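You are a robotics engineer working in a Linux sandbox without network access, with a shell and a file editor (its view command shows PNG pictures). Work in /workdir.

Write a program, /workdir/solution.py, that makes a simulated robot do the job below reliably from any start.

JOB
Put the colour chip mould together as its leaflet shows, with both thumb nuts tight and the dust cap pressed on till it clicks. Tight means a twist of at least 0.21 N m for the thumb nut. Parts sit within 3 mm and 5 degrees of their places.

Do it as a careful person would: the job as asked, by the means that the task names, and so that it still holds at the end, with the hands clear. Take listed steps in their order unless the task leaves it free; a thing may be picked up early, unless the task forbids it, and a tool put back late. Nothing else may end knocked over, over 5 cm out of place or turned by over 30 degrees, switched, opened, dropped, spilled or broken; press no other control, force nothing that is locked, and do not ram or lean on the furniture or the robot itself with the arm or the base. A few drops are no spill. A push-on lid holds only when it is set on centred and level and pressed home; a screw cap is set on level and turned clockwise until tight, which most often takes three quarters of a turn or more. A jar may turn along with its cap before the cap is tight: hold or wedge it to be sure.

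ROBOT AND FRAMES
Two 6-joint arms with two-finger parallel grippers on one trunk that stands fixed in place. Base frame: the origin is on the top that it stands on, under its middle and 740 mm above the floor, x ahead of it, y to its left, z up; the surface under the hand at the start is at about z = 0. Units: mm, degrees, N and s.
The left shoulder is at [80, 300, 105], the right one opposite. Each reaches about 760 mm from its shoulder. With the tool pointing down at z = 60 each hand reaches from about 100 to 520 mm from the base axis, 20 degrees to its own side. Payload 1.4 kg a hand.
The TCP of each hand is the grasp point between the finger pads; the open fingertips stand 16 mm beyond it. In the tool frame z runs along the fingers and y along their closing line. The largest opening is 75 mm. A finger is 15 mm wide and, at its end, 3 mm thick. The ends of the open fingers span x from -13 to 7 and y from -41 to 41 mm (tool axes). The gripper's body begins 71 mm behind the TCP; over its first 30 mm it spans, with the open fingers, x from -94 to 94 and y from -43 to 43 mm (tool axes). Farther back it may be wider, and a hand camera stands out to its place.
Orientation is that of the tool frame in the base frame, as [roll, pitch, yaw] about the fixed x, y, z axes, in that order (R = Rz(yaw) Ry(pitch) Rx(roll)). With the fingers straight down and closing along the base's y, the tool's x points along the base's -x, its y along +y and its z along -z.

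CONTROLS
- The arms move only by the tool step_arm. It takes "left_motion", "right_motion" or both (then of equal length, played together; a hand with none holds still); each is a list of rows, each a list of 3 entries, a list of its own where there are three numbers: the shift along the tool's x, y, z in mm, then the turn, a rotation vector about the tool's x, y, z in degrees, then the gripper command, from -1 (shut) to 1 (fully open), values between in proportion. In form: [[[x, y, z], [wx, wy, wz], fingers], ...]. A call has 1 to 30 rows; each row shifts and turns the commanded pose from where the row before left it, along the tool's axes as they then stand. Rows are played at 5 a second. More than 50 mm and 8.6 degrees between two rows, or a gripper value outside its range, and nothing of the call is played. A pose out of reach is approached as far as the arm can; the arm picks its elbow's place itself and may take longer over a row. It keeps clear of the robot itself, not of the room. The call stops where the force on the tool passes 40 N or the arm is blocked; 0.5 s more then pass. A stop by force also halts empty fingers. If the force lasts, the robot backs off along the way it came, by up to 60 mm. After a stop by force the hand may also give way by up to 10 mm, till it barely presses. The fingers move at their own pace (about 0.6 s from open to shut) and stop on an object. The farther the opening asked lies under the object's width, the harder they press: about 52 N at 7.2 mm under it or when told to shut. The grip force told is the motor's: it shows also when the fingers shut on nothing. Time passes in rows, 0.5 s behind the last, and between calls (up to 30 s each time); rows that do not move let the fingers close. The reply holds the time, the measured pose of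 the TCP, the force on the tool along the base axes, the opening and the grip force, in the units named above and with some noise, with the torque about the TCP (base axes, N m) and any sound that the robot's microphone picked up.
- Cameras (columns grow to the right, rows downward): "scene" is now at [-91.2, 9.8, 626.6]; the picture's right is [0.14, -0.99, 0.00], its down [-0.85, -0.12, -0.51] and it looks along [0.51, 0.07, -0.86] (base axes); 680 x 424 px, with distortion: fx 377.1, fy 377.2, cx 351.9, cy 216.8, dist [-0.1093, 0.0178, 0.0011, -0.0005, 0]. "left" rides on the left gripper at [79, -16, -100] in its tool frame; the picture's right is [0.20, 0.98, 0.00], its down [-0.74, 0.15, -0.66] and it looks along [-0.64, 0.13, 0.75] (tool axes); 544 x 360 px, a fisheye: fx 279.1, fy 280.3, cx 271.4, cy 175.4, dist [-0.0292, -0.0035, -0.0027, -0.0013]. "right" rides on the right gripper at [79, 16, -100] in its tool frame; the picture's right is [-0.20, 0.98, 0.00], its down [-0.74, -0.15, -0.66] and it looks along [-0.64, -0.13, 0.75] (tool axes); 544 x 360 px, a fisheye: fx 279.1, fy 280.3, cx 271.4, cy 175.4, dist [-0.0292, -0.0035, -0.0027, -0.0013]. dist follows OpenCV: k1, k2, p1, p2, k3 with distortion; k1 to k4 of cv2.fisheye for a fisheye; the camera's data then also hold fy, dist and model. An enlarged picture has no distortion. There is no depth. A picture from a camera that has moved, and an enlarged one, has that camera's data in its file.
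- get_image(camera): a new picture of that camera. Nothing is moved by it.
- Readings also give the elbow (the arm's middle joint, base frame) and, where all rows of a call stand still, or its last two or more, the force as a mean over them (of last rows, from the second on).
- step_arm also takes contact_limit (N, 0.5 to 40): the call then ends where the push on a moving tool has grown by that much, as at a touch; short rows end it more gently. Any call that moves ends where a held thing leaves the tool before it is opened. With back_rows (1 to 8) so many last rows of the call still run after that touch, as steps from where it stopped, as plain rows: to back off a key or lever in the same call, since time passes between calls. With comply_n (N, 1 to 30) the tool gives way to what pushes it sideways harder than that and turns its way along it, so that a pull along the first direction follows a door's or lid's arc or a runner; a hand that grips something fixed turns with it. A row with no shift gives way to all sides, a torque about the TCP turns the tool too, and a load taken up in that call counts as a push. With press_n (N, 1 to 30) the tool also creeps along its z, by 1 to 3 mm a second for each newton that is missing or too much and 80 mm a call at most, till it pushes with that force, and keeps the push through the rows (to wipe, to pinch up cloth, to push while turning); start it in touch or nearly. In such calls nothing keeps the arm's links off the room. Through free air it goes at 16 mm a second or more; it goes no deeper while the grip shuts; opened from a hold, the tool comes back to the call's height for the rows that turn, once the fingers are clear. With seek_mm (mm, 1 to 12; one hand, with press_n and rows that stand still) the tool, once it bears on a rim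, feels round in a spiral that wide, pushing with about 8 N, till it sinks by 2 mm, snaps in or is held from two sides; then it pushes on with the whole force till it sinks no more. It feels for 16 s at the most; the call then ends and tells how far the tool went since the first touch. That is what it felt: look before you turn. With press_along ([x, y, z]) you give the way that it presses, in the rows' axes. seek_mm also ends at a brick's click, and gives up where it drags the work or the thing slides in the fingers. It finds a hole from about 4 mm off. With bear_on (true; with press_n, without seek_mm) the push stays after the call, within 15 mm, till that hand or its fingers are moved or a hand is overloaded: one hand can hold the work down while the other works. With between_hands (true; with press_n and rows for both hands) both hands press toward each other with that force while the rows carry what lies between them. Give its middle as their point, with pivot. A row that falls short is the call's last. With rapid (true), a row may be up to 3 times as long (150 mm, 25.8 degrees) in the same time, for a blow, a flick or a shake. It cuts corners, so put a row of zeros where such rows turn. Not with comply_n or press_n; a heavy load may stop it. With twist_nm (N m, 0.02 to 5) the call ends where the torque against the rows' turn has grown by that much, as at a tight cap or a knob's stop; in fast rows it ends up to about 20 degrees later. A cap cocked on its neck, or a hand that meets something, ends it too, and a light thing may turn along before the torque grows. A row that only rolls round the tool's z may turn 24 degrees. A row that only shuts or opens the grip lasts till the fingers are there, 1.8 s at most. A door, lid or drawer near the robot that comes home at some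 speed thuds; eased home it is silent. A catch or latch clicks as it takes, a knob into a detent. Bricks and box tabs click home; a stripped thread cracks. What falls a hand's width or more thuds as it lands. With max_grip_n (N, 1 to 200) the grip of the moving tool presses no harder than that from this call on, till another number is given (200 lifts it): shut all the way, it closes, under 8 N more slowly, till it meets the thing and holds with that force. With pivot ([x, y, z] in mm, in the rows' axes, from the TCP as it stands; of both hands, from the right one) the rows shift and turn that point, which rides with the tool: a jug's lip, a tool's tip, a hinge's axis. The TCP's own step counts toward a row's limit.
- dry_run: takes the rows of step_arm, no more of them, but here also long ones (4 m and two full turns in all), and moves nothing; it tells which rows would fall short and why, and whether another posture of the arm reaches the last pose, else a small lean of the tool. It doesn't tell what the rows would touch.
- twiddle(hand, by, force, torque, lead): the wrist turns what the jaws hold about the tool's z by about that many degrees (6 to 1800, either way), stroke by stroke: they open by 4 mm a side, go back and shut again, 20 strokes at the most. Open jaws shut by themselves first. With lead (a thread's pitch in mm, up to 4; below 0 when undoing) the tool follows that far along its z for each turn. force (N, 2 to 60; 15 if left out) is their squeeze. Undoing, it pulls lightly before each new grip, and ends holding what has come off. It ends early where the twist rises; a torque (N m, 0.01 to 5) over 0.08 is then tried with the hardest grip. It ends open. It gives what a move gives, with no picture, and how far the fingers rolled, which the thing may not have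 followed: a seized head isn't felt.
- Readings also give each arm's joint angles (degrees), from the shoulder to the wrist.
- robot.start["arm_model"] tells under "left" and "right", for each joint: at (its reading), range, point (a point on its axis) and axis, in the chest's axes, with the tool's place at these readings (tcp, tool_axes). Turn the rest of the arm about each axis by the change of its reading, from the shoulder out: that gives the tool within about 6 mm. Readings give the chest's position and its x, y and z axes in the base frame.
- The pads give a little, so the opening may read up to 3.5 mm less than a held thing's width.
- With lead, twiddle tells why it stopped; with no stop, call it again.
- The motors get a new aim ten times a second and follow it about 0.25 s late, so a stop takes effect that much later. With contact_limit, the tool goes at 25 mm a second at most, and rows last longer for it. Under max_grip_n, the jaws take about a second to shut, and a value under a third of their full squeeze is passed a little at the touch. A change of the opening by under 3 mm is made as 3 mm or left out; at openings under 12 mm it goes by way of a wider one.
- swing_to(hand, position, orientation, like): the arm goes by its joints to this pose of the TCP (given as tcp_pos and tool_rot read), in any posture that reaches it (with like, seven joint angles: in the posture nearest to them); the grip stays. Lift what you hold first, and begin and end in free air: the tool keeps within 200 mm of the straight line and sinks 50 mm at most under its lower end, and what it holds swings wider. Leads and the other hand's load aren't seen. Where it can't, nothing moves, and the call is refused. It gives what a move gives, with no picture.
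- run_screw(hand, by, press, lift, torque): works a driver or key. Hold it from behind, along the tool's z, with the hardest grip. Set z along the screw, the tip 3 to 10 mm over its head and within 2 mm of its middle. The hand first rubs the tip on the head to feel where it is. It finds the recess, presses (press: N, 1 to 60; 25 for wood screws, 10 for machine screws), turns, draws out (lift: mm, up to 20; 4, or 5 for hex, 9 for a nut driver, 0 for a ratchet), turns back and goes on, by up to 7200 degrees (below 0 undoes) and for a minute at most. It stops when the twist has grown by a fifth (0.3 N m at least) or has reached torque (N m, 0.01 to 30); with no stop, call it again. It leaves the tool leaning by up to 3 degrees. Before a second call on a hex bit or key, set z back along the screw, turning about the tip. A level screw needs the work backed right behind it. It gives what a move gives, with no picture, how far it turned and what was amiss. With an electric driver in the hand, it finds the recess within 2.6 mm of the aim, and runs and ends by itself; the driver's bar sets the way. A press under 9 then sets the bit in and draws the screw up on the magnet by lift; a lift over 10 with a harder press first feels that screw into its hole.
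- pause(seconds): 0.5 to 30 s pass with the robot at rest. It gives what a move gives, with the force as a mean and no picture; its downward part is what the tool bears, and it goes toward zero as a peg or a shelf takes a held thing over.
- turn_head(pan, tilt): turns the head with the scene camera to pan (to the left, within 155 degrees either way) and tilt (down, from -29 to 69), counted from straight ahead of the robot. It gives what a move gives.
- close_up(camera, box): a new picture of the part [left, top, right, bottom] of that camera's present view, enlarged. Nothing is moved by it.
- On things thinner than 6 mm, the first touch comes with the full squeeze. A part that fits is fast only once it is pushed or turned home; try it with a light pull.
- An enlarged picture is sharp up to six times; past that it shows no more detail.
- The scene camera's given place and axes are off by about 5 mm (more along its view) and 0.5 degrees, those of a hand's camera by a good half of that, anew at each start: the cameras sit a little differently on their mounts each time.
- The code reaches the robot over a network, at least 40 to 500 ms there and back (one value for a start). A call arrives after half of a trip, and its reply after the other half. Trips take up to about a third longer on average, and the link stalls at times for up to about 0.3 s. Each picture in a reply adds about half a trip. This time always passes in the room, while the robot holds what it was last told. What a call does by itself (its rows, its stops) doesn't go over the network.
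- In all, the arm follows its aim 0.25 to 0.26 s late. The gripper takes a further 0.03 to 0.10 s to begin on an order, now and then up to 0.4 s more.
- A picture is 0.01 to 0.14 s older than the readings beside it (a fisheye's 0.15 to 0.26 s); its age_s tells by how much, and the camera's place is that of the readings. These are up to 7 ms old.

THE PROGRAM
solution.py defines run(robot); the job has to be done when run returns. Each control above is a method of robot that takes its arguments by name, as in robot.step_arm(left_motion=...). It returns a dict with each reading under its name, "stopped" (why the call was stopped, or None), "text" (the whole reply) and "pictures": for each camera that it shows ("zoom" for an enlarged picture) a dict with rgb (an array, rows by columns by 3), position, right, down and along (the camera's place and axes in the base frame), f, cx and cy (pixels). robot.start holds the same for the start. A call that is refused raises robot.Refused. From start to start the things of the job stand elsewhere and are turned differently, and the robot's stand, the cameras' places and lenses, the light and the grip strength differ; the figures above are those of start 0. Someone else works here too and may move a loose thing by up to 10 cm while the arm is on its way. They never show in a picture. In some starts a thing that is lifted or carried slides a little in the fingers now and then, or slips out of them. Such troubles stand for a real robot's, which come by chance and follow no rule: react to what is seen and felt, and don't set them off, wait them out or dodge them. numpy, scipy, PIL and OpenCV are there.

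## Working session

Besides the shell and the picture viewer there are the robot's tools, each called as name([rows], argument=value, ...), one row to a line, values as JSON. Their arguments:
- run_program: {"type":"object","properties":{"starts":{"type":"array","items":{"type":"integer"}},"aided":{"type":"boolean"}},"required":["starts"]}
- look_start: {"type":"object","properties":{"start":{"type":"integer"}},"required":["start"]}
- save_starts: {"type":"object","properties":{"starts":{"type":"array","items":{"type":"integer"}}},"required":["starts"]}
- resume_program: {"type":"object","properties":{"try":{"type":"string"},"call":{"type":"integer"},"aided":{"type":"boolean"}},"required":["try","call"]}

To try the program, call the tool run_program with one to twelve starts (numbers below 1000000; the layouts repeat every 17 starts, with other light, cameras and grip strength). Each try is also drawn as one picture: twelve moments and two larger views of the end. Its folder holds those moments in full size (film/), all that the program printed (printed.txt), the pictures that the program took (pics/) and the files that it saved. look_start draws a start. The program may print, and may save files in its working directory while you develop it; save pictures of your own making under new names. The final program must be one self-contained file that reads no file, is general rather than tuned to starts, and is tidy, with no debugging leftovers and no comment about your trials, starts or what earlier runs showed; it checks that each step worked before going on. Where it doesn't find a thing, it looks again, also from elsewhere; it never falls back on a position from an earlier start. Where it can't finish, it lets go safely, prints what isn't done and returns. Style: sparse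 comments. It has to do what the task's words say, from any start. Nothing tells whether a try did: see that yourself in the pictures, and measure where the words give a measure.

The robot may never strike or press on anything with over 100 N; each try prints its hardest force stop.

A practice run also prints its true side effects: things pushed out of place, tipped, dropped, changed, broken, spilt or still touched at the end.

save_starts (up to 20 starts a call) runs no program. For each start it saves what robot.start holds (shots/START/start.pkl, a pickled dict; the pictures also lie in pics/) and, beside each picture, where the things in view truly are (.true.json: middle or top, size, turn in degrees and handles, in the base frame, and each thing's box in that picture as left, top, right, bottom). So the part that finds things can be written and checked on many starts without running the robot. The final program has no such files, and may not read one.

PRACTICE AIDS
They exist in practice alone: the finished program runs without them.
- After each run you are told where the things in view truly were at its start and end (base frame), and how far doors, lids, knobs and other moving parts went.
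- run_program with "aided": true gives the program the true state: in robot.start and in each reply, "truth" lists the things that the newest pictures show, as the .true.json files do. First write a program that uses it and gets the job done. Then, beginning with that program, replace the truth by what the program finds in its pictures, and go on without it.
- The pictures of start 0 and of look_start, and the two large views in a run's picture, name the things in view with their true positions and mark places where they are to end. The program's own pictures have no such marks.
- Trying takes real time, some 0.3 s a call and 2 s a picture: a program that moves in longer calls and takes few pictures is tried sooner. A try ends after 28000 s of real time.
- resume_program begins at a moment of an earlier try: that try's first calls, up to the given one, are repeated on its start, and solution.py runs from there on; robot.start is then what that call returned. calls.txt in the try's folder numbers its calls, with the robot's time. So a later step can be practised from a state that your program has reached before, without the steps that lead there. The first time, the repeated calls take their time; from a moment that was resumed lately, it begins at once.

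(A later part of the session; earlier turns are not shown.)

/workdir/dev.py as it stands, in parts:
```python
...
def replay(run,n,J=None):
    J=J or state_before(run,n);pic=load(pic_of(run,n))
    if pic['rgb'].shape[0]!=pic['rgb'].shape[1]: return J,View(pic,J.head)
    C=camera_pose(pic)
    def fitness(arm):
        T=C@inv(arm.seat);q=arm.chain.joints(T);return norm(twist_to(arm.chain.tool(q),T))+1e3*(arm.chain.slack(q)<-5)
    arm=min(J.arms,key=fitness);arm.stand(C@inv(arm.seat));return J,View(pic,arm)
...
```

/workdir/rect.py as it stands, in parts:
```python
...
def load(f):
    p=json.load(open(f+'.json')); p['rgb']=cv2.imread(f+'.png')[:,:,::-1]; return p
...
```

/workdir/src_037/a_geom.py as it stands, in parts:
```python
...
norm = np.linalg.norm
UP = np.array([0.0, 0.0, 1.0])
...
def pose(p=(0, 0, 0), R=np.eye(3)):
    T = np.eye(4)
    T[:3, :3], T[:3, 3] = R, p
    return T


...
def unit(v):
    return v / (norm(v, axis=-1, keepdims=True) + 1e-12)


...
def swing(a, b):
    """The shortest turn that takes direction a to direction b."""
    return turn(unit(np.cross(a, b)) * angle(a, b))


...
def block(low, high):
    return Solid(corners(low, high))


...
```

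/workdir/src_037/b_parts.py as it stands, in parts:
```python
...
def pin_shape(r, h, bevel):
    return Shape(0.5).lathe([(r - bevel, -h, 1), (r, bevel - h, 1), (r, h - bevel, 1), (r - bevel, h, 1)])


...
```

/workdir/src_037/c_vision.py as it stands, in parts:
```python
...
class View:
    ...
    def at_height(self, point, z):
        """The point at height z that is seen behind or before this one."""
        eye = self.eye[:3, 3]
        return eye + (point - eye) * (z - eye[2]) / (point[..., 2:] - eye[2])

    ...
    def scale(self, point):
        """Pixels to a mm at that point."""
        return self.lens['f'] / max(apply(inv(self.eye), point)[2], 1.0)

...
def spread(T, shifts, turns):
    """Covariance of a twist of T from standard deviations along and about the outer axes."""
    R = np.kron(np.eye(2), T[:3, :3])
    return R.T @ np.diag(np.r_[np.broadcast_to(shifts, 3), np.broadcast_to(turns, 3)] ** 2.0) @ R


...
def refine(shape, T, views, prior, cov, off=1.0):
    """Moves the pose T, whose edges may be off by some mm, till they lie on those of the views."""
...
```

View /workdir/v/a.png

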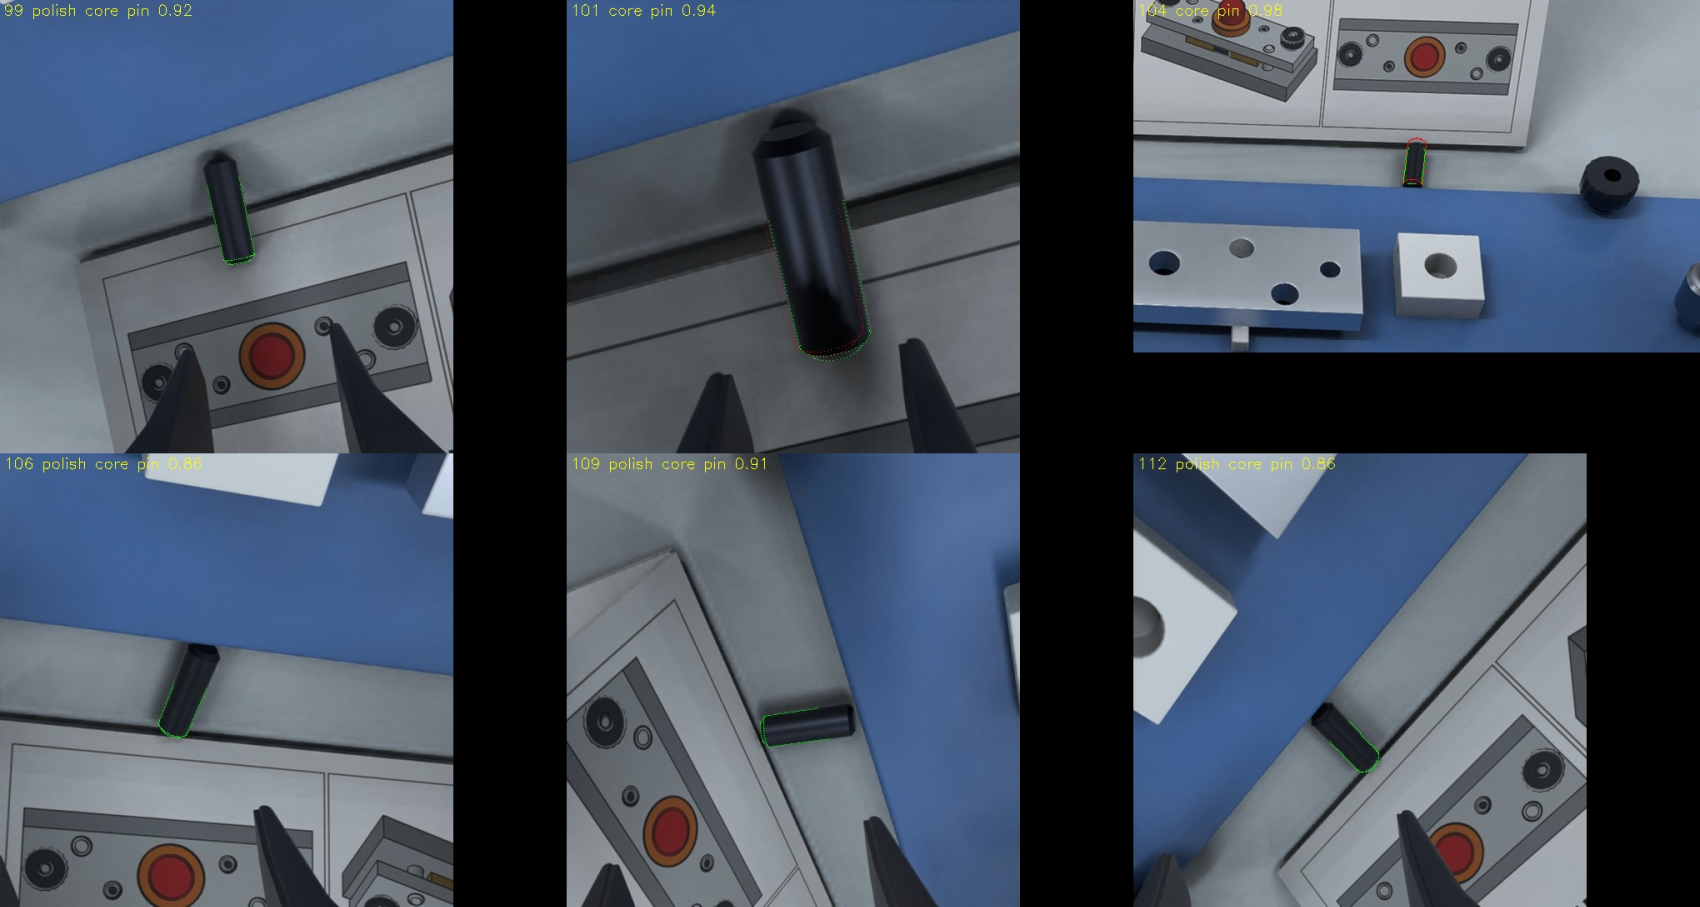

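```bash
cd /workdir && cat src/c_vision.py
```

```text
# ---------------------------------------------------------------- seeing

def camera_pose(data):
    axes = np.column_stack([data['right'], data['down'], data['along']])
    return pose(data['position'], Rotation.from_matrix(axes).as_matrix())


def to_pixels(lens, X):
    """Pixels of points that are given in the camera's frame."""
    x = X[:, :2] / np.maximum(X[:, 2:], 1.0)
    k = lens.get('dist')
    if k is not None:
        r = norm(x, axis=1, keepdims=True) + 1e-9
        if lens.get('model') == 'fisheye':
            t = np.arctan(r)
            x = x / r * t * (1 + k[0] * t ** 2 + k[1] * t ** 4 + k[2] * t ** 6 + k[3] * t ** 8)
        else:
            r = np.minimum(r, 1.6)
            x = x * (1 + k[0] * r ** 2 + k[1] * r ** 4)
    return x * (lens['f'], lens.get('fy', lens['f'])) + (lens['cx'], lens['cy'])


def slopes(picture):
    """Products of a picture's slopes along x and y, summed over its colours."""
    gx, gy = (cv2.Sobel(picture, cv2.CV_32F, *d) / 8 for d in ((1, 0), (0, 1)))
    return [(a * b).sum(2) for a, b in ((gx, gx), (gx, gy), (gy, gy))]


class View:
    """A picture, its camera, and the bodies that may hide things in it."""

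    def __init__(self, data, camera):
        self.lens, self.camera = data, camera
        self.block([])
        self.eye = camera.eye(camera.belief.x, data)
        self.rgb = np.asarray(data['rgb'])
        self.size = np.array(self.rgb.shape[1::-1])
        self.grain = max(0.5, float(np.median(norm(np.diff(self.tone, axis=1), axis=2))))

    @property
    @lru_cache(2)
    def tone(self):
        return cv2.GaussianBlur(np.sqrt(np.float32(self.rgb) + 12) * 20, (0, 0), 0.8)

    def pixels(self, X):
        return to_pixels(self.lens, apply(inv(self.eye), np.atleast_2d(X)))

    def ray(self, uv):
        """The direction to a pixel of an enlarged picture."""
        return unit(self.eye[:3, :3] @ np.r_[(uv - (self.lens['cx'], self.lens['cy'])) / self.lens['f'], 1])

    def at_height(self, point, z):
        """The point at height z that is seen behind or before this one."""
        eye = self.eye[:3, 3]
        return eye + (point - eye) * (z - eye[2]) / (point[..., 2:] - eye[2])

    @property
    @lru_cache(2)
    def tints(self):
        hue, depth, light = cv2.split(cv2.cvtColor(cv2.blur(np.float32(self.rgb) / 255, (3, 3)), cv2.COLOR_RGB2HSV))
        tints = {'brass': (np.abs(hue - 50) < 18) & (depth > 0.35), 'orange': (np.abs(hue - 23) < 13) & (depth > 0.5),
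                 'red': (np.abs(hue - 180) > 166) & (depth > 0.38),
                 'black': (light < 0.33) | (light < 0.55 * np.percentile(light, 90)) & (depth < 0.3)}
        tints['steel'] = ~np.any([tints['brass'], tints['orange'], tints['red'], light < 0.15], 0)
        tints['blue'] = (np.abs(hue - 215) < 25) & (depth > 0.3) & (light > 0.25)
        return tints

    def cover(self, bodies, margin=0):
        """A mask of where these convex bodies, given by their corners, lie in the picture."""
        mask = np.zeros(self.rgb.shape[:2], np.uint8)
        for points in bodies:
            points = points[apply(inv(self.eye), points)[:, 2] > 20]
            if len(points):
                hull = cv2.convexHull(np.clip(self.pixels(points), -2e4, 2e4).astype(np.int32))
                cv2.fillConvexPoly(mask, hull, 1)
                cv2.polylines(mask, [hull], True, 1, 1 + int(2 * margin))
        return mask > 0

    def patches(self, colour, z):
        """The convex outlines at height z of the large patches of a colour on the table, the largest first."""
        x, y = np.meshgrid(np.arange(-50, 560, 2.0), np.arange(-760, 760, 2.0))
        uv = self.pixels(np.c_[x.ravel(), y.ravel(), np.full(x.size, z)]).reshape(*x.shape, 2)
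        plan = cv2.remap(self.tints[colour].astype(np.uint8), uv.astype(np.float32), None, cv2.INTER_NEAREST)
        plan = cv2.morphologyEx(plan, cv2.MORPH_OPEN, np.ones((3, 3)))
        rims = [rim for rim in cv2.findContours(plan, cv2.RETR_EXTERNAL, cv2.CHAIN_APPROX_SIMPLE)[0]
                if cv2.contourArea(rim) > 1200]
        return [(2 * cv2.convexHull(rim)[:, 0] + (x[0, 0], y[0, 0])).astype(np.float32)
                for rim in sorted(rims, key=cv2.contourArea, reverse=True)]

    def knots(self, mask, size):
        """Pixels round which sharp edges of several directions crowd within the mask, the clearest first."""
        xx, xy, yy = slopes(self.tone - cv2.GaussianBlur(self.tone, (0, 0), 2.5))
        weight = mask * (xx + yy) / (xx + yy + (2 + 2 * self.grain) ** 2) * (xx + yy > (1 + self.grain) ** 2)
        bent = weight * np.array([xx + yy, xx - yy, 2 * xy]) / (xx + yy + 1e-6)
        step = max(1, int(size / 5))
        total, a, b = (cv2.GaussianBlur(cv2.blur(layer, (step, step))[::step, ::step], (0, 0), size / step,
                                        borderType=cv2.BORDER_CONSTANT) for layer in bent.astype(np.float32))
        crowd = (total - np.hypot(a, b)) * size
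        peaks = np.argwhere((crowd >= cv2.dilate(crowd, np.ones((5, 5)))) & (crowd > 0.15))
        return step * peaks[np.argsort(-crowd[tuple(peaks.T)])][:, ::-1]

    def inside(self, uv, border=3):
        return ((uv > border) & (uv < self.size - 1 - border)).all(-1)

    def scale(self, point):
        """Pixels to a mm at that point."""
        return self.lens['f'] / max(apply(inv(self.eye), point)[2], 1.0)

    def block(self, things):
        placed = [(solid, T) for shape, T in ((thing.shape, thing.T) for thing in things) for solid in shape.solids]
        self.blockers = [(solid, inv(T)) for solid, T in placed]
        self.balls = np.reshape([(*apply(T, solid.middle), solid.radius) for solid, T in placed], (-1, 4))

    def outline(self, shape, T, blocked=True):
        eye = self.eye[:3, 3]
        rows = shape.outline(apply(inv(T), eye))
        X = apply(T, rows[:, :3])
        seen = self.inside(self.pixels(X))
        if blocked and seen.any():
            middle = X[seen].mean(0)
            ray, to = unit(middle - eye), self.balls[:, :3] - eye
            aside = norm(to - np.outer(to @ ray, ray), axis=1) - self.balls[:, 3]
            for i in np.flatnonzero(aside < norm(X[seen] - middle, axis=1).max() + 1):
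                solid, back = self.blockers[i]
                seen &= ~solid.hides(apply(back, eye), apply(back, X), 0.4)
        return rows[seen]

    def trace(self, rows, T):
        """Pixels, normals and weights of outline rows; edges seen end-on count less."""
        uv = self.pixels(apply(T, rows[:, :3]))
        along = self.pixels(apply(T, rows[:, :3] + 0.1 * rows[:, 3:6])) - uv
        weight = rows[:, 6] * np.minimum(1, norm(along, axis=1) / (0.1 * self.scale(T[:3, 3])))
        return uv, unit(along)[:, ::-1] * (1, -1), weight

    def crossings(self, uv, normal, reach):
        """Offsets along each normal and how clear an edge peaks there (0 to 1)."""
        d = np.arange(-reach - 2, reach + 2.01, 0.5)
        profile = 0
        for t in (-2, -1, 0, 1, 2):
            at = (uv + t * normal[:, ::-1] * (1, -1))[:, None] + d[:, None] * normal[:, None]
            profile = profile + cv2.remap(self.tone, at.astype(np.float32), None, cv2.INTER_LINEAR,
                                          borderMode=cv2.BORDER_REPLICATE)
        slope = norm(profile[:, 3:] - profile[:, :-3], axis=2) / 7.5
        a, b, c = slope[:, :-2], slope[:, 1:-1], slope[:, 2:]
        offset = d[1:-4] + 0.75 + 0.25 * np.clip((c - a) / (2 * b - a - c + 1e-6), -1, 1)
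        return offset, np.where((b >= a) & (b > c), b * b / (b * b + (1.2 + self.grain) ** 2), 0)

    @lru_cache(4)
    def edge_maps(self, shrink):
        """How clear an edge lies near each pixel of the shrunk picture, for twelve normals."""
        xx, xy, yy = slopes(cv2.resize(self.tone, None, fx=1 / shrink, fy=1 / shrink, interpolation=cv2.INTER_AREA))
        maps = []
        for a in np.arange(12) * np.pi / 12:
            across = np.maximum((xx - yy) * np.cos(2 * a) + 2 * xy * np.sin(2 * a) - 0.6 * (xx + yy), 0)
            clear = (across / (across + 0.4 * (2.5 + self.grain) ** 2)).astype(np.float32)
            maps.append(cv2.GaussianBlur(clear, (0, 0), 0.7) - 0.5 * cv2.blur(clear, (9, 9)))
        return np.array(maps)

    @lru_cache(2)
    def padded_maps(self, shrink, pad):
        return np.pad(self.edge_maps(shrink), ((0, 0), (pad, pad + 1), (pad, pad + 1)))


def spread(T, shifts, turns):
    """Covariance of a twist of T from standard deviations along and about the outer axes."""
    R = np.kron(np.eye(2), T[:3, :3])
    return R.T @ np.diag(np.r_[np.broadcast_to(shifts, 3), np.broadcast_to(turns, 3)] ** 2.0) @ R


class Fit:
    """A pose, how much of its outline is borne out (0 to 1), and what the pictures alone say of it."""

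    def __init__(self, T, score=0.0, seen=0.0, info=np.zeros((6, 6)), pull=np.zeros(6)):
        self.T, self.score, self.seen, self.info, self.pull = T, score, seen, info, pull
        self.evidence = seen * (score - 0.5)


def gleam(shape, T, view):
    """A bonus or penalty: a lying guide pin has faint sides, but bright streaks along it that end with it."""
    if shape is not GUIDE_PIN.shape or abs(T[2, 2]) > 0.3:
        return 0.0
    r, _, h = GUIDE_PIN.half
    s, t = np.meshgrid(np.linspace(-0.6, 0.6, 15) * r, np.r_[-h - 7, np.linspace(-0.8, 0.8, 7) * h, h + 7])
    across = unit(np.cross(T[:3, 2], T[:3, 3] - view.eye[:3, 3]))
    uv = view.pixels(T[:3, 3] + np.outer(s, across) + np.outer(t, T[:3, 2])).reshape(*s.shape, 2)
    strip = cv2.remap(view.tone, np.float32(uv), None, cv2.INTER_LINEAR, borderMode=cv2.BORDER_REPLICATE).mean(2)
    strip -= strip.mean(1, keepdims=True)
    streaks = np.median(strip[1:-1], 0)
    beyond = np.clip(strip[[0, -1]] @ streaks / (streaks @ streaks + 1e-6), 0, 1).mean()
    ridge = np.abs(np.diff(streaks)).sum() - abs(streaks[0] - streaks[-1])
    return 0.4 * (ridge / (ridge + 80) * (1 - beyond) - 0.4)


def refine(shape, T, views, prior, cov, off=1.0):
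    """Moves the pose T, whose edges may be off by some mm, till they lie on those of the views."""
    stiffness = np.linalg.inv(cov)
    scale = views[0].scale(T[:3, 3])
    fine = max(0.8, 0.17 * scale)
    for width in (*np.geomspace(max(off * scale, 2 * fine), fine, 7), fine):
        info, pull, found, total = np.zeros((6, 6)), np.zeros(6), 0.0, 0.0
        for view in views:
            rows = view.outline(shape, T)
            if len(rows) < 6:
                continue
            uv, normal, weight = view.trace(rows, T)
            offset, clear = view.crossings(uv, normal, np.ceil(2.5 * width))
            likely = clear * np.exp(-0.5 * (offset / width) ** 2)
            best = np.arange(len(uv)), likely.argmax(1)
            J = np.column_stack([((view.pixels(apply(moved(T, d), rows[:, :3])) - uv) * normal).sum(1)
                                 for d in 0.01 * np.eye(6)]) / 0.01
            w = weight * likely[best] * min(1, 40 / weight.sum()) / (0.5 * width) ** 2
            info += J.T @ (J * w[:, None])
            pull += J.T @ (w * offset[best])
            found += weight @ likely[best]
            total += weight.sum()
        if not total:
            return Fit(T)
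        step = np.linalg.solve(info + stiffness, pull + stiffness @ twist_to(T, prior))
        T = moved(T, step)
    return Fit(T, found / total + gleam(shape, T, views[0]), total * shape.step, info, pull - info @ step)


def shaken(fit, fitted, merit, enough):
    """Starts a middling fit anew from near by, since it may have caught the wrong one of two close rims."""
    for nudge in np.random.default_rng(0).normal(0, np.repeat([0.7, 4], 3), (20, 6)):
        if 0.38 < fit.score < enough:
            fit = max(fit, fitted(moved(fit.T, nudge), 0.5), key=merit)
    return fit


def slide(shape, T, view, reach, grid, blocked=True):
    """The two best (score, pose) pairs when the shape is slid up to reach mm across the view."""
    rows = view.outline(shape, T, blocked)
    if len(rows) < 6:
        return []
    length = rows[:, 6].sum() * shape.step
    rows = rows[::1 + len(rows) // 120]
    scale = view.scale(T[:3, 3])
    shrink = int(np.clip(round(scale * grid), 1, 10))
    uv, normal, weight = view.trace(rows, T)
    n = 4 * int(np.ceil(reach * scale / shrink / 4))
    maps = view.padded_maps(shrink, n)
    bins = np.round(np.arctan2(normal[:, 1], normal[:, 0]) * 12 / np.pi).astype(int) % 12
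    weight = weight / (np.bincount(bins, weight)[bins] + 1e-6) ** 0.25
    score = np.zeros((2 * n + 1, 2 * n + 1), np.float32)
    for (u, v), b, w in zip(np.round((uv + 0.5) / shrink - 0.5).astype(int), bins, weight / weight.sum()):
        score += w * maps[b, v:v + 2 * n + 1, u:u + 2 * n + 1]
    peaks = np.argwhere(score >= cv2.dilate(score, np.ones((5, 5))))
    hits = [(score[v, u], pose(view.eye[:3, :3] @ np.array([u - n, v - n, 0]) * shrink / scale) @ T)
            for v, u in peaks[np.argsort(-score[tuple(peaks.T)])[:12]]]
    return sorted((((score + gleam(shape, T, view)) * length ** 0.5, T) for score, T in hits), key=lambda hit: -hit[0])[:2]


def grid_for(kind):
    return float(np.clip(kind.radius / 14, 0.8, 2.0))


def sweep(kind, shape, guesses, view, reach, count=7):
    """Likely poses of a part that lies about as in one of the guesses, up to reach mm from it."""
    hits = [(score, pose(view.at_height(T[:3, 3], guess[2, 3]), T[:3, :3])) for guess in guesses
            for score, T in slide(shape, guess, view, reach, grid_for(kind), False)]
    hits.sort(key=lambda hit: -hit[0])
    return [T for _, T in hits if T[2, 2] > 0.99][:1] + [T for _, T in hits[:count]]


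def polish(kind, shape, hits, view, favourite=None, fully=True):
    """The best fit that the hits lead to; in doubt an upright one, or one that lies like the favourite fit."""
    def fitted(T, off, height):
        prior = pose(view.at_height(T[:3, 3], height), T[:3, :3])
        cov = spread(prior, (4, 4, 3), 10)
        cov[5, 5] *= 0.01 if kind.turned else 1
        return refine(shape, prior, [view], prior, cov, off)

    def merit(fit):
        alike = favourite is not None and kind.turn_between(fit.T, favourite.T) < 25
        return fit.evidence + 0.1 * kind.radius * ((fit.T[2, 2] > 0.8) + 2 * alike)

    fits = [fitted(T, 1.2 * grid_for(kind), T[2, 3]) for T in hits] + [favourite] * bool(favourite)
    best = max(fits, key=merit, default=Fit(np.eye(4)))
    if fully and fits and len(kind.faces) > 1:
        height = best.T[2, 3]
        best = shaken(best, lambda T, off: fitted(T, off, height), merit, 0.78)
        best = max([best, *(fitted(best.T @ spin(*flip), 0.5, best.T[2, 3]) for flip in 180 * np.eye(3))], key=merit)
    return best
```

```bash
cd /workdir && python3 - <<'EOF'
import glob,json,collections,re,numpy as np
S=collections.defaultdict(collections.Counter)
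for f in glob.glob('shots/*/pics/*scene.true.json'):
    d=json.load(open(f)); d=d if isinstance(d,list) else d.get('things',d)
    for t in d:
        if 'pin' in t['name'] and 'size' in t: S[t['name']][tuple(t['size'])]+=1
print(dict(S))
R=collections.defaultdict(list)
for f in glob.glob('runs/03[3-9]*/log.txt'):
    for l in open(f):
        m=re.search(r'polish (core pin|guide pin) (\S+) \[(.*?)\] axis \[(.*?)\] TRUE \[(.*?)\] t(\d+)',l)
        if m:
            a=np.array(m[3].split(),float);t=np.array(m[5].split(),float);tilt=int(m[6])
            if np.linalg.norm((a-t)[:2])<15: R[m[1],'lying' if 60<tilt<120 else 'up' if tilt<10 or tilt>170 else 'tipped','table' if t[2]<8 or (tilt<10 and t[2]<22 ) else 'board'].append(a[2]-t[2])
for k,v in sorted(R.items()): print(k,len(v),np.percentile(v,[10,25,50,75,90]).round(1))
EOF
awk '$1>=1290 && $1<=1990' runs/039_start167/log.txt | grep -E "scan core|plan|TROUBLE|polish" | cut -c1-150 | head -60
```

```text
{'guide pin': Counter({(12.0, 12.0, 42.0): 34}), 'core pin': Counter({(10.0, 10.0, 29.0): 34})}
('core pin', 'lying', 'board') 18 [-4.3 -3.4 -1.5 -1.  -0.5]
('core pin', 'lying', 'table') 43 [-21.5 -19.3 -14.   -5.2  -2.9]
('core pin', 'tipped', 'board') 2 [-9.9 -9.7 -9.2 -8.8 -8.6]
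('core pin', 'up', 'board') 42 [-3.1 -2.5 -1.4 -0.4  0.1]
('core pin', 'up', 'table') 9 [-3.5 -3.5 -2.5 -1.8  2.3]
('guide pin', 'lying', 'board') 5 [-1.4  0.8  1.5  1.8  2.3]
('guide pin', 'lying', 'table') 11 [-1.2 -0.9  0.   1.   2.2]
('guide pin', 'up', 'board') 45 [-0.8 -0.2  0.6  1.4  2.1]
('guide pin', 'up', 'table') 6 [-0.1  0.   0.7  1.3  1.5]
 1296   o112 polish core pin 0.61 [160.6 270.5   2.4] axis [-0.3 -5.1  8.6] TRUE [234  53  43] t0 y134.0
 1298   o113 polish core pin 0.72 [368.9 340.8  10.5] axis [-5.   1.   8.6] TRUE [479 118   5] t90 y-123.0
 1299   o114 polish core pin 0.61 [160.6 270.5   2.4] axis [-0.3 -5.1  8.6] TRUE [234  53  43] t0 y134.0
 1300   o115 polish core pin 0.69 [381.6 291.4  16.9] axis [ 0.8 10.  -0.5] TRUE [479 118   5] t90 y-123.0
 1301   o116 polish core pin 0.72 [368.9 340.8  10.5] axis [-5.   1.   8.6] TRUE [479 118   5] t90 y-123.0
 1304 plan NONE core pin [388.  289.3  12.1] [ -0.1 -10.    0. ]
 1316   o119 polish core pin 0.59 [387.5 291.6  12.4] axis [-0.3 10.   0.3] TRUE [479 118   5] t90 y-123.0
 1318 plan NONE core pin [386.7 291.6  13.6] [-0.1 10.  -0. ]
 1326   o122 polish core pin 0.80 [400.5 304.5  15.1] axis [ 9.8 -0.8  1.7] TRUE [479 118   5] t90 y-123.0
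 1326 TROUBLE the core pin is not where it was call 427 in ['install', 'approach', 'inspect']
 1363 scan core pin 12 []
 1373   o123 polish core pin 0.61 [466.9 124.6  22.8] axis [3.5 3.  8.9] TRUE [479 118   5] t90 y-123.0
 1374   o124 polish core pin 0.65 [394.3 121.8  21.6] axis [10.   0.2  0.4] TRUE [479 118   5] t90 y-123.0
 1376 plan core pin left cost 43.1 from [463.5 124.3  32.9] z [ 3.3  0.5 -9.4] to [ 236.9 -250.9   30.2] z [ 1.8 -6.8 -7.1] seat None [22, 22]
 1385   o127 polish core pin 0.89 [480.6 115.6  -0.2] axis [ 8.2 -5.7  0.4] TRUE [479 118   5] t90 y-123.0
 1387 plan core pin left cost 94.7 from [480.  112.9  17.7] z [ 3.2 -2.1 -9.2] to [330.9 158.8  25.9] z [ 0.  -3.8 -9.2] seat None [14, 22]
 1395   o130 polish core pin 0.92 [480.7 111.   -0.2] axis [ 8.3 -5.6  0.3] TRUE [479 118   5] t90 y-123.0
 1396 plan NONE core pin [476.9 113.1   4.4] [ 8.3 -5.5  0.1]
 1402   o133 polish core pin 0.93 [477.  110.5  -0.2] axis [ 8.3 -5.5 -0.2] TRUE [479 118   5] t90 y-123.0
 1403 plan NONE core pin [475.5 113.7   4.9] [-8.4  5.5  0. ]
 1408   o136 polish core pin 0.90 [483.6 112.1  -1.5] axis [-8.3  5.5 -0.3] TRUE [479 118   5] t90 y-123.0
 1409 plan NONE core pin [477.  115.1   4.6] [ 8.4 -5.5  0.1]
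 1412   o139 polish core pin 0.93 [483.5 111.6  -2.5] axis [ 8.3 -5.5  0.3] TRUE [479 118   5] t90 y-123.0
 1413 plan NONE core pin [476.6 114.8   4.6] [ 8.3 -5.5  0.1]
 1413 TROUBLE the core pin is not where it was call 473 in ['install', 'approach']
 1445 scan core pin 11 []
 1456   o141 polish core pin 0.62 [349.7  50.1  29.9] axis [-4.   0.7  9.1] TRUE [234  53  43] t0 y134.0
 1456   o142 polish core pin 0.70 [494.2 135.7   6.4] axis [-0.1 10.   0.2] TRUE [479 118   5] t90 y-123.0
 1456   o143 polish core pin 0.78 [ 487.  -363.2    4.4] axis [4.1 8.7 2.8] TRUE [479 118   5] t90 y-123.0
 1457   o144 polish core pin 0.69 [363.2 -74.1  14.4] axis [ 0.4 10.  -0.4] TRUE [234  53  43] t0 y134.0
 1461 plan core pin right cost 71.6 from [ 483.6 -358.2   20.2] z [ 1.1  2.3 -9.7] to [ 239.5 -258.2   25.9] z [ -0.   0. -10.] seat None [22, 22]
 1474   o147 polish core pin 0.13 [ 488.7 -319.9   10.6] axis [-2.4  7.5  6.1] TRUE [479 118   5] t90 y-123.0
 1474 TROUBLE the core pin is not where it was call 511 in ['install', 'approach', 'inspect']
 1503 scan core pin 12 []
 1514   o148 polish core pin 0.62 [154.9 232.3  16.2] axis [-1.6  9.5  2.7] TRUE [234  53  43] t0 y134.0
 1514   o149 polish core pin 0.88 [315.   38.5  20.8] axis [-1.7  1.3  9.8] TRUE [234  53  43] t0 y134.0
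 1514   o150 polish core pin 0.63 [289.9 373.3  10.5] axis [-5.9  8.1 -0.2] TRUE [479 118   5] t90 y-123.0
 1514   o151 polish core pin 0.61 [148.4 168.   26.1] axis [ 3.9  6.5 -6.5] TRUE [234  53  43] t0 y134.0
 1518 plan core pin left cost 69.1 from [296.2 375.9  18. ] z [  0.  -0. -10.] to [331.4 161.2  25.9] z [  0.   0. -10.] seat None [17, 22]
 1562   o154 polish core pin 0.37 [307.5 376.2  16.1] axis [-3.2  3.   9. ] TRUE [479 118   5] t90 y-123.0
 1562 TROUBLE the core pin is not where it was call 545 in ['install', 'approach', 'inspect']
 1702 scan core pin 12 []
 1714   o155 polish core pin 0.64 [161.7 314.3   0.8] axis [-0.1 -9.8  1.8] TRUE [234  53  43] t0 y134.0
 1717   o156 polish core pin 0.64 [161.7 314.3   0.8] axis [-0.1 -9.8  1.8] TRUE [234  53  43] t0 y134.0
 1718   o157 polish core pin 0.73 [282.5 448.8   4.6] axis [-3.6  8.5 -3.9] TRUE [479 118   5] t90 y-123.0
 1737   o158 polish core pin 0.63 [ 161.7 -390.4   11.5] axis [-2.6 -4.6  8.5] TRUE [234  53  43] t0 y134.0
 1738   o159 polish core pin 0.66 [ 167.8 -366.8   -1.5] axis [ 1.3  9.9 -0.5] TRUE [234  53  43] t0 y134.0
 1739   o160 polish core pin 0.73 [ 166.1 -296.8    2.8] axis [ 0.1 10.  -0.1] TRUE [234  53  43] t0 y134.0
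 1740   o161 polish core pin 0.78 [ 160.4 -414.2    7.6] axis [-2.3 -8.1  5.4] TRUE [234  53  43] t0 y134.0
 1740   o162 polish core pin 0.82 [ 176.2 -303.5    1.6] axis [-10.    0.4  -0.9] TRUE [234  53  43] t0 y134.0
 1740   o163 polish core pin 0.65 [ 248.1 -320.2   13.9] axis [-1.  -2.4  9.7] TRUE [234  53  43] t0 y134.0
 1742 plan NONE core pin [ 175.9 -304.2    3.7] [10.  -0.4  0.9]
 1766   o166 polish core pin 0.90 [ 177.1 -301.2    2.5] axis [10.   0.5  0.6] TRUE [234  53  43] t0 y134.0
 1766 TROUBLE the core pin is not where it was call 592 in ['install', 'approach', 'inspect']
 1811 scan core pin 11 []
 1825   o167 polish core pin 0.67 [354.2 -29.6  19.6] axis [-3.5  0.3  9.3] TRUE [234  53  43] t0 y134.0
 1825   o168 polish core pin 0.78 [ 460.6 -309.3   12.8] axis [-3.3  7.6 -5.6] TRUE [479 118   5] t90 y-123.0
 1827 plan core pin right cost 44.0 from [ 463.5 -316.3   24.3] z [-0.7  1.8 -9.8] to [331.4 155.1  34.2] z [ 0.   7.1 -7.1] seat None [22, 22]
 1845   o171 polish core pin 0.00 [ 445.2 -299.1    3.2] axis [10.  -0.2 -0.3] TRUE [234  53  43] t0 y134.0
 1845 TROUBLE the core pin is not where it was call 629 in ['install', 'approach', 'inspect']
```

```bash
cd /workdir && cat dev.py; ls runs/039_start156/pics | head -5; ls runs/039_start156/pics | wc -l; grep -n "close_up" runs/039_start156/calls.txt | sed -n '75,100p' | cut -c1-110; ls runs/039_start156 | grep state | tr '\n' ' '; sed -n '/^class Shape/,/^def gap/p' src/a_geom.py
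```

```text
import os
os.environ['OMP_NUM_THREADS']=os.environ['OPENBLAS_NUM_THREADS']='1'
import glob,pickle,json,sys,os
for _f in sorted(glob.glob('/workdir/src/*.py')): exec(compile(open(_f).read(),_f,'exec'),globals())
np.set_printoptions(suppress=True,linewidth=170,precision=2)
def load(f):
    p=json.load(open(f+'.json')); p['rgb']=cv2.imread(f+'.png')[:,:,::-1].copy(); return p
def draw(view,items,k=1,gain=1.0):
    im=np.clip(view.rgb*gain,0,255).astype(np.uint8)
    if k!=1: im=cv2.resize(im,None,fx=k,fy=k,interpolation=cv2.INTER_CUBIC)
    for it in items:
        shape,T=it[:2]; col=it[2] if len(it)>2 else (0,255,0)
        rows=view.outline(shape,T)
        if len(rows):
            for u,v in (view.pixels(apply(T,rows[:,:3]))+.5)*k-.5: im[int(round(v)),int(round(u))]=col
    return im
def montage(ims,out,cols=3,labels=None,scale=1):
    h=max(i.shape[0] for i in ims);w=max(i.shape[1] for i in ims)
    W=np.zeros((h*((len(ims)+cols-1)//cols),w*min(cols,len(ims)),3),np.uint8)
    for n,i in enumerate(ims):
        i=np.ascontiguousarray(i).astype(np.uint8)
        if labels: cv2.putText(i,str(labels[n]),(4,16),0,.5/min(scale,1)**.5,(255,255,0),1)
        W[(n//cols)*h:(n//cols)*h+i.shape[0],(n%cols)*w:(n%cols)*w+i.shape[1]]=i
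    if scale!=1: W=cv2.resize(W,None,fx=scale,fy=scale,interpolation=cv2.INTER_AREA)
    cv2.imwrite(out,W[:,:,::-1])
def rpose(r,h): return pose(r[h+'_tcp_pos'],Rotation.from_euler('xyz',r[h+'_tool_rot'],degrees=True).as_matrix())
class Fixed:
    def __init__(s,T): s.T=T;s.belief=Belief();s.lens_slots=[]
    def eye(s,x,lens): return s.T
def view_of(pic,eye=None): return View(pic,Fixed(camera_pose(pic) if eye is None else eye))
class FakeRobot:
    def __init__(s,n): s.start=pickle.load(open('/workdir/shots/%d/start.pkl'%n,'rb'))
KINDS={k.name:k for k in(RUNNER,INSERT,CORE_PIN,GUIDE_PIN,PLATE,NUT,BUSH,RING,CAP)}
def survey_log(n):
    return pickle.load(open(glob.glob('/workdir/runs/00[678]_start%d/log.pkl'%n)[0],'rb'))
def truth_of(n):
    D=survey_log(n); out=[]
    for th in [D['start']['truth']]+[e['r'].get('truth',[]) for e in D['log'] if 'r' in e]:
        for t in th:
            if 'centre' in t and not any(o['name']==t['name'] and norm(np.subtract(o['centre'],t['centre']))<4 for o in out): out.append(t)
    return out
def truth_job(n):
    J=Job(FakeRobot(n)); th=truth_of(n)
    by=[t for t in th if t['name']=='top plate'][0]['centre'][1]+20
    J.board=J.add(BOARD,shift(315,by),0,0);J.add(LEAFLET,shift(497,by,2),0,0)
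    for t in th:
        if 'yaw' not in t: continue
        T=pose(t['centre'],turn([0,0,t['yaw']]))
        if t['name']=='mould bolster': J.bolster=J.add(BOLSTER,raised(T,-12),1,1)
        elif t['name'] in KINDS: J.add(KINDS[t['name']],T@spin(y=t['tilt'] if KINDS[t['name']].turned else 0),3,5)
    return J
def loadstate(run,n):
    class U(pickle.Unpickler):
        def persistent_load(s,k): return None if k=='robot' else eval(k)
    return U(open(glob.glob('/workdir/runs/%s*/state_%s.pkl'%(run,n))[-1],'rb')).load()
import re
def pic_of(run,n):
    d=sorted(glob.glob('/workdir/runs/%s*'%run))[-1];c=d+'/thumbs.pkl'
    th=lambda f:cv2.resize(cv2.imread(f),(40,40),interpolation=cv2.INTER_AREA)[3:].astype(np.int16)
    if not os.path.exists(c): pickle.dump({f[:-4]:th(f) for f in glob.glob(d+'/pics/*zoom.png')},open(c,'wb'))
    T=pickle.load(open(c,'rb'));o=th(d+'/o%03d.jpg'%n)
    return min(T,key=lambda f:np.abs(T[f]-o).mean())
def state_before(run,n):
    d=sorted(glob.glob('/workdir/runs/%s*'%run))[-1];s=None
    for l in open(d+'/log.txt'):
        if 'STATE' in l: s=l.split()[-1]
        if ' o%d '%n in l: break
    return loadstate(run,s or min(int(re.findall(r'state_(\d+)',f)[0]) for f in glob.glob(d+'/state_*')))
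def replay(run,n,J=None):
    J=J or state_before(run,n);pic=load(pic_of(run,n))
    if pic['rgb'].shape[0]!=pic['rgb'].shape[1]: return J,View(pic,J.head)
    C=camera_pose(pic)
    def fitness(arm):
        T=C@inv(arm.seat);q=arm.chain.joints(T);return norm(twist_to(arm.chain.tool(q),T))+1e3*(arm.chain.slack(q)<-5)
    arm=min(J.arms,key=fitness);arm.stand(C@inv(arm.seat));return J,View(pic,arm)
def fresh(J):
    J.things[0].shape=STAND.shape;J.planner.spurned=[];J.misled=defaultdict(list);J.attempt=None;J.use=lambda a:None
    return J
_ASK=[0]
def _can(s,legs,*poses):
    _ASK[0]+=1;return True
def offline(): Arm.can=_can
def route(J,p,seats=None):
    import time
    seats=seats or [s for s in J.seats if s.kind is p.kind and not s.part]
    t=time.time();_ASK[0]=0;m=J.plan(p,seats)
    print(p.kind.name,p.T[:3,3],p.T[:3,2],'%.1fs'%(time.time()-t),'asked',_ASK[0])
    if m:
        T=p.T@m.take;G=m.goal@m.leave
        print('   ',m.arm.name,'cost %.1f own %.1f'%(m.cost,J.planner.own_cost(m.arm,T)),T[:3,3].round(),'z',T[:3,2],'x',T[:3,0],m.arm.joints(T).round(),'->',G[:3,3].round(),G[:3,2],m.goal[:3,2],m.seat,m.opening)
    return m
000_left.json
000_left.png
000_right.json
000_right.png
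000_scene.json
836
299:299 449.9 s close_up
300:300 450.2 s close_up
301:301 450.4 s close_up
302:302 450.7 s close_up
303:303 451.0 s close_up
304:304 451.3 s close_up
305:305 451.8 s close_up
310:310 460.4 s close_up
316:316 467.2 s close_up
322:322 473.8 s close_up
325:325 479.4 s close_up
329:329 484.1 s close_up
341:341 499.8 s close_up
352:352 523.0 s close_up
356:356 529.0 s close_up
362:362 535.6 s close_up
365:365 541.3 s close_up
368:368 545.1 s close_up
376:376 555.9 s close_up
390:390 591.0 s close_up
396:396 604.5 s close_up
412:412 629.0 s close_up
421:421 643.4 s close_up
422:422 643.7 s close_up
423:423 643.9 s close_up
424:424 644.2 s close_up
state_147.pkl state_217.pkl state_341.pkl state_376.pkl state_40.pkl state_59.pkl state_80.pkl class Shape:
    """The edges that a thing shows and the convex bodies that it is made of."""

    def __init__(self, step=1.0, solids=()):
        self.step = step
        self.edges = np.zeros((0, 7))
        self.walls = []
        self.solids = list(solids)

    def path(self, points, weight=1.0):
        points = np.asarray(points, float)
            n = max(1, round(norm(b - a) / self.step))
            X = a + np.outer((np.arange(n) + 0.5) / n, b - a)
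            self.edges = np.r_[self.edges, np.c_[X, np.tile(np.r_[unit(b - a), weight], (n, 1))]]
        return self

    def frame(self, x, y, z, weight=1.0, at=(0, 0)):
        return self.path(np.add([(x, y, z), (-x, y, z), (-x, -y, z), (x, -y, z), (x, y, z)], (*at, 0)), weight)

    def circle(self, r, z, x=0.0, y=0.0, weight=1.0):
        n = max(20, round(2 * np.pi * r / self.step))
        X = ring(x, y, z, r, n)
        self.edges = np.r_[self.edges, np.c_[X, np.cross(UP, X - (x, y, z)) / r, np.full(n, weight)]]
        return self

    def box(self, x, y, low, high, foot=1.0, at=(0, 0)):
        points = corners((-x, -y, low), (x, y, high)) + (*at, 0)
        self.solids.append(Solid(points))
        for post in points.reshape(4, 2, 3):
            self.path(post, foot)
        return self.frame(x, y, high, 1.0, at).frame(x, y, low, foot, at)

    def lathe(self, profile, x=0.0, y=0.0):
        """A convex turned body; profile lists (radius, height, weight of that rim)."""
        self.solids.append(Solid(np.vstack([ring(x, y, z, r, 24) for r, z, _ in profile])))
        for r, z, weight in profile:
            if weight:
                self.circle(r, z, x, y, weight)
        for (r, z, _), (r2, z2, _) in zip(profile, profile[1:]):
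            if r == r2:
                self.walls.append((x, y, r, z, z2))
        return self

    def join(self, other, T):
        rows = other.edges.copy()
        rows[:, :3], rows[:, 3:6] = apply(T, rows[:, :3]), rows[:, 3:6] @ T[:3, :3].T
        rows[:, 6] *= other.step / self.step
        self.edges = np.r_[self.edges, rows]
        self.solids += [Solid(apply(T, solid.points)) for solid in other.solids]
        return self

    def outline(self, eye):
        """Rows of point, direction and weight for the edges that are seen from eye."""
        rows = [self.edges]
        for x, y, r, low, high in self.walls:
            far = np.hypot(eye[0] - x, eye[1] - y)
            if far > r:
                n = max(2, round((high - low) / self.step))
                z = low + (np.arange(n) + 0.5) * (high - low) / n
                for side in (-1, 1):
                    a = np.arctan2(eye[1] - y, eye[0] - x) + side * np.arccos(r / far)
                    row = np.tile([x + r * np.cos(a), y + r * np.sin(a), 0, 0, 0, 1, 1], (n, 1))
                    row[:, 2] = z
                    rows.append(row)
        rows = np.vstack(rows)
        for solid in self.solids:
            rows = rows[~solid.hides(eye, rows[:, :3], -0.1)]
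        return rows

    @property
    def points(self):
        return np.vstack([solid.points for solid in self.solids])


def gap(a, A, b, B, limit):
```

```bash
cd /workdir && cat > t23.py <<'EOF'
from dev import *
import collections
R=collections.defaultdict(list)
rs=(4.4,4.55,4.7,4.85,5.0);hs=(14.1,14.3,14.5)
SH={(r,h):pin_shape(r,h,1.5) for r in rs for h in hs}
for f in sorted(glob.glob('runs/039*/log.txt')):
    run=f.split('/')[1];k=0
    for l in open(f):
        m=re.search(r'o(\d+) polish core pin (\S+) \[(.*?)\] axis \[(.*?)\] TRUE \[(.*?)\] t(\d+)',l)
        if not m or float(m[2])<.72: continue
        a,ax,t=(np.array(m[i].split(),float) for i in (3,4,5));tilt=int(m[6])
        if norm((a-t)[:2])>15 or t[2]>35: continue
        k+=1
        if k>9: break
        J,v=replay(run,int(m[1]));v.block([])
        if 80<tilt<100: ax[2]=0
        T=pose(v.at_height(a,t[2]),swing(UP,unit(ax)))
        cov=spread(T,(2,2,.2),2)
        S=np.array([[refine(SH[r,h],T,[v],T,cov,1.0).score for h in hs] for r in rs])
        i,j=np.unravel_index(S.argmax(),S.shape)
        print(run[-3:],m[1],'t',tilt,t,'dz %.1f'%(a-t)[2],'r',rs[i],'h',hs[j],S.max(1).round(2),'px/mm %.1f'%v.scale(T[:3,3]))
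EOF
python3 t23.py
```

```text
155 74 t 0 [444. 161.  23.] dz -0.4 r 4.85 h 14.5 [0.38 0.49 0.63 0.78 0.74] px/mm 4.0
155 88 t 0 [472. 335.  15.] dz -2.1 r 4.85 h 14.5 [0.39 0.52 0.73 0.82 0.72] px/mm 3.5
156 85 t 0 [448. 246.  23.] dz 0.3 r 5.0 h 14.3 [0.34 0.43 0.59 0.84 0.85] px/mm 4.3
156 99 t 54 [ 486. -138.   12.] dz -10.1 r 4.55 h 14.5 [0.74 0.82 0.66 0.5  0.46] px/mm 4.3
156 103 t 90 [ 481. -135.    5.] dz -10.0 r 4.55 h 14.1 [0.55 0.55 0.4  0.38 0.36] px/mm 4.4
156 106 t 90 [ 481. -135.    5.] dz -15.1 r 4.55 h 14.1 [0.69 0.82 0.74 0.53 0.63] px/mm 4.2
156 109 t 90 [ 481. -135.    5.] dz -14.0 r 4.55 h 14.1 [0.65 0.86 0.84 0.61 0.72] px/mm 4.0
156 112 t 90 [ 481. -135.    5.] dz -15.3 r 4.4 h 14.1 [0.51 0.46 0.43 0.42 0.4 ] px/mm 3.5
156 115 t 90 [ 481. -135.    5.] dz -19.1 r 4.55 h 14.1 [0.67 0.81 0.73 0.69 0.64] px/mm 4.2
156 118 t 90 [ 481. -135.    5.] dz -18.4 r 4.55 h 14.1 [0.68 0.81 0.73 0.67 0.63] px/mm 4.2
156 122 t 90 [ 481. -135.    5.] dz -19.7 r 4.55 h 14.1 [0.69 0.82 0.74 0.53 0.64] px/mm 4.1
159 72 t 0 [437. -78.  23.] dz -2.9 r 4.85 h 14.5 [0.44 0.62 0.82 0.83 0.7 ] px/mm 3.5
159 87 t 0 [473.  46.  15.] dz 2.2 r 5.0 h 14.5 [0.39 0.44 0.53 0.73 0.85] px/mm 3.7
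160 69 t 0 [ 473. -178.   15.] dz -3.5 r 4.85 h 14.1 [0.49 0.63 0.8  0.82 0.66] px/mm 3.6
160 83 t 0 [457. 148.  23.] dz -1.7 r 4.85 h 14.5 [0.43 0.49 0.72 0.87 0.75] px/mm 4.2
162 79 t 0 [423. 185.  23.] dz -1.6 r 4.85 h 14.3 [0.34 0.39 0.61 0.75 0.66] px/mm 4.3
162 93 t 0 [445.   0.  23.] dz -1.7 r 4.85 h 14.5 [0.41 0.52 0.76 0.85 0.76] px/mm 3.6
163 80 t 0 [168. -35.  23.] dz 0.9 r 5.0 h 14.3 [0.55 0.6  0.7  0.78 0.81] px/mm 3.8
163 94 t 0 [187. -64.  23.] dz -1.0 r 4.85 h 14.5 [0.39 0.49 0.65 0.84 0.77] px/mm 4.3
165 73 t 0 [449.  51.  23.] dz -4.4 r 4.7 h 14.5 [0.46 0.7  0.84 0.78 0.58] px/mm 3.8
165 87 t 90 [480. 254.   5.] dz -6.3 r 4.7 h 14.1 [0.51 0.71 0.75 0.63 0.48] px/mm 4.1
165 93 t 90 [335. 161.  13.] dz -2.9 r 4.85 h 14.3 [0.54 0.6  0.86 0.91 0.69] px/mm 4.4
165 99 t 180 [ 273. -169.   23.] dz -2.8 r 4.85 h 14.5 [0.41 0.55 0.75 0.84 0.72] px/mm 3.8
167 98 t 0 [461. 320.  23.] dz -1.2 r 4.85 h 14.5 [0.44 0.52 0.72 0.89 0.82] px/mm 3.9
167 127 t 90 [479. 118.   5.] dz -5.2 r 4.7 h 14.3 [0.55 0.68 0.79 0.75 0.62] px/mm 3.3
167 130 t 90 [479. 118.   5.] dz -5.2 r 4.7 h 14.5 [0.57 0.72 0.77 0.68 0.53] px/mm 3.9
167 133 t 90 [479. 118.   5.] dz -5.2 r 4.7 h 14.5 [0.48 0.65 0.84 0.83 0.63] px/mm 3.9
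167 136 t 90 [479. 118.   5.] dz -6.5 r 4.7 h 14.3 [0.52 0.68 0.76 0.69 0.55] px/mm 3.7
167 139 t 90 [479. 118.   5.] dz -7.5 r 4.7 h 14.1 [0.54 0.69 0.75 0.68 0.55] px/mm 3.8
167 172 t 90 [479. 118.   5.] dz -5.2 r 4.4 h 14.3 [0.75 0.74 0.71 0.67 0.62] px/mm 1.1
167 178 t 90 [479. 118.   5.] dz -5.0 r 4.7 h 14.3 [0.53 0.71 0.76 0.59 0.49] px/mm 3.9
167 184 t 90 [330. 160.  13.] dz -1.3 r 4.85 h 14.3 [0.64 0.49 0.76 0.89 0.76] px/mm 4.3
```

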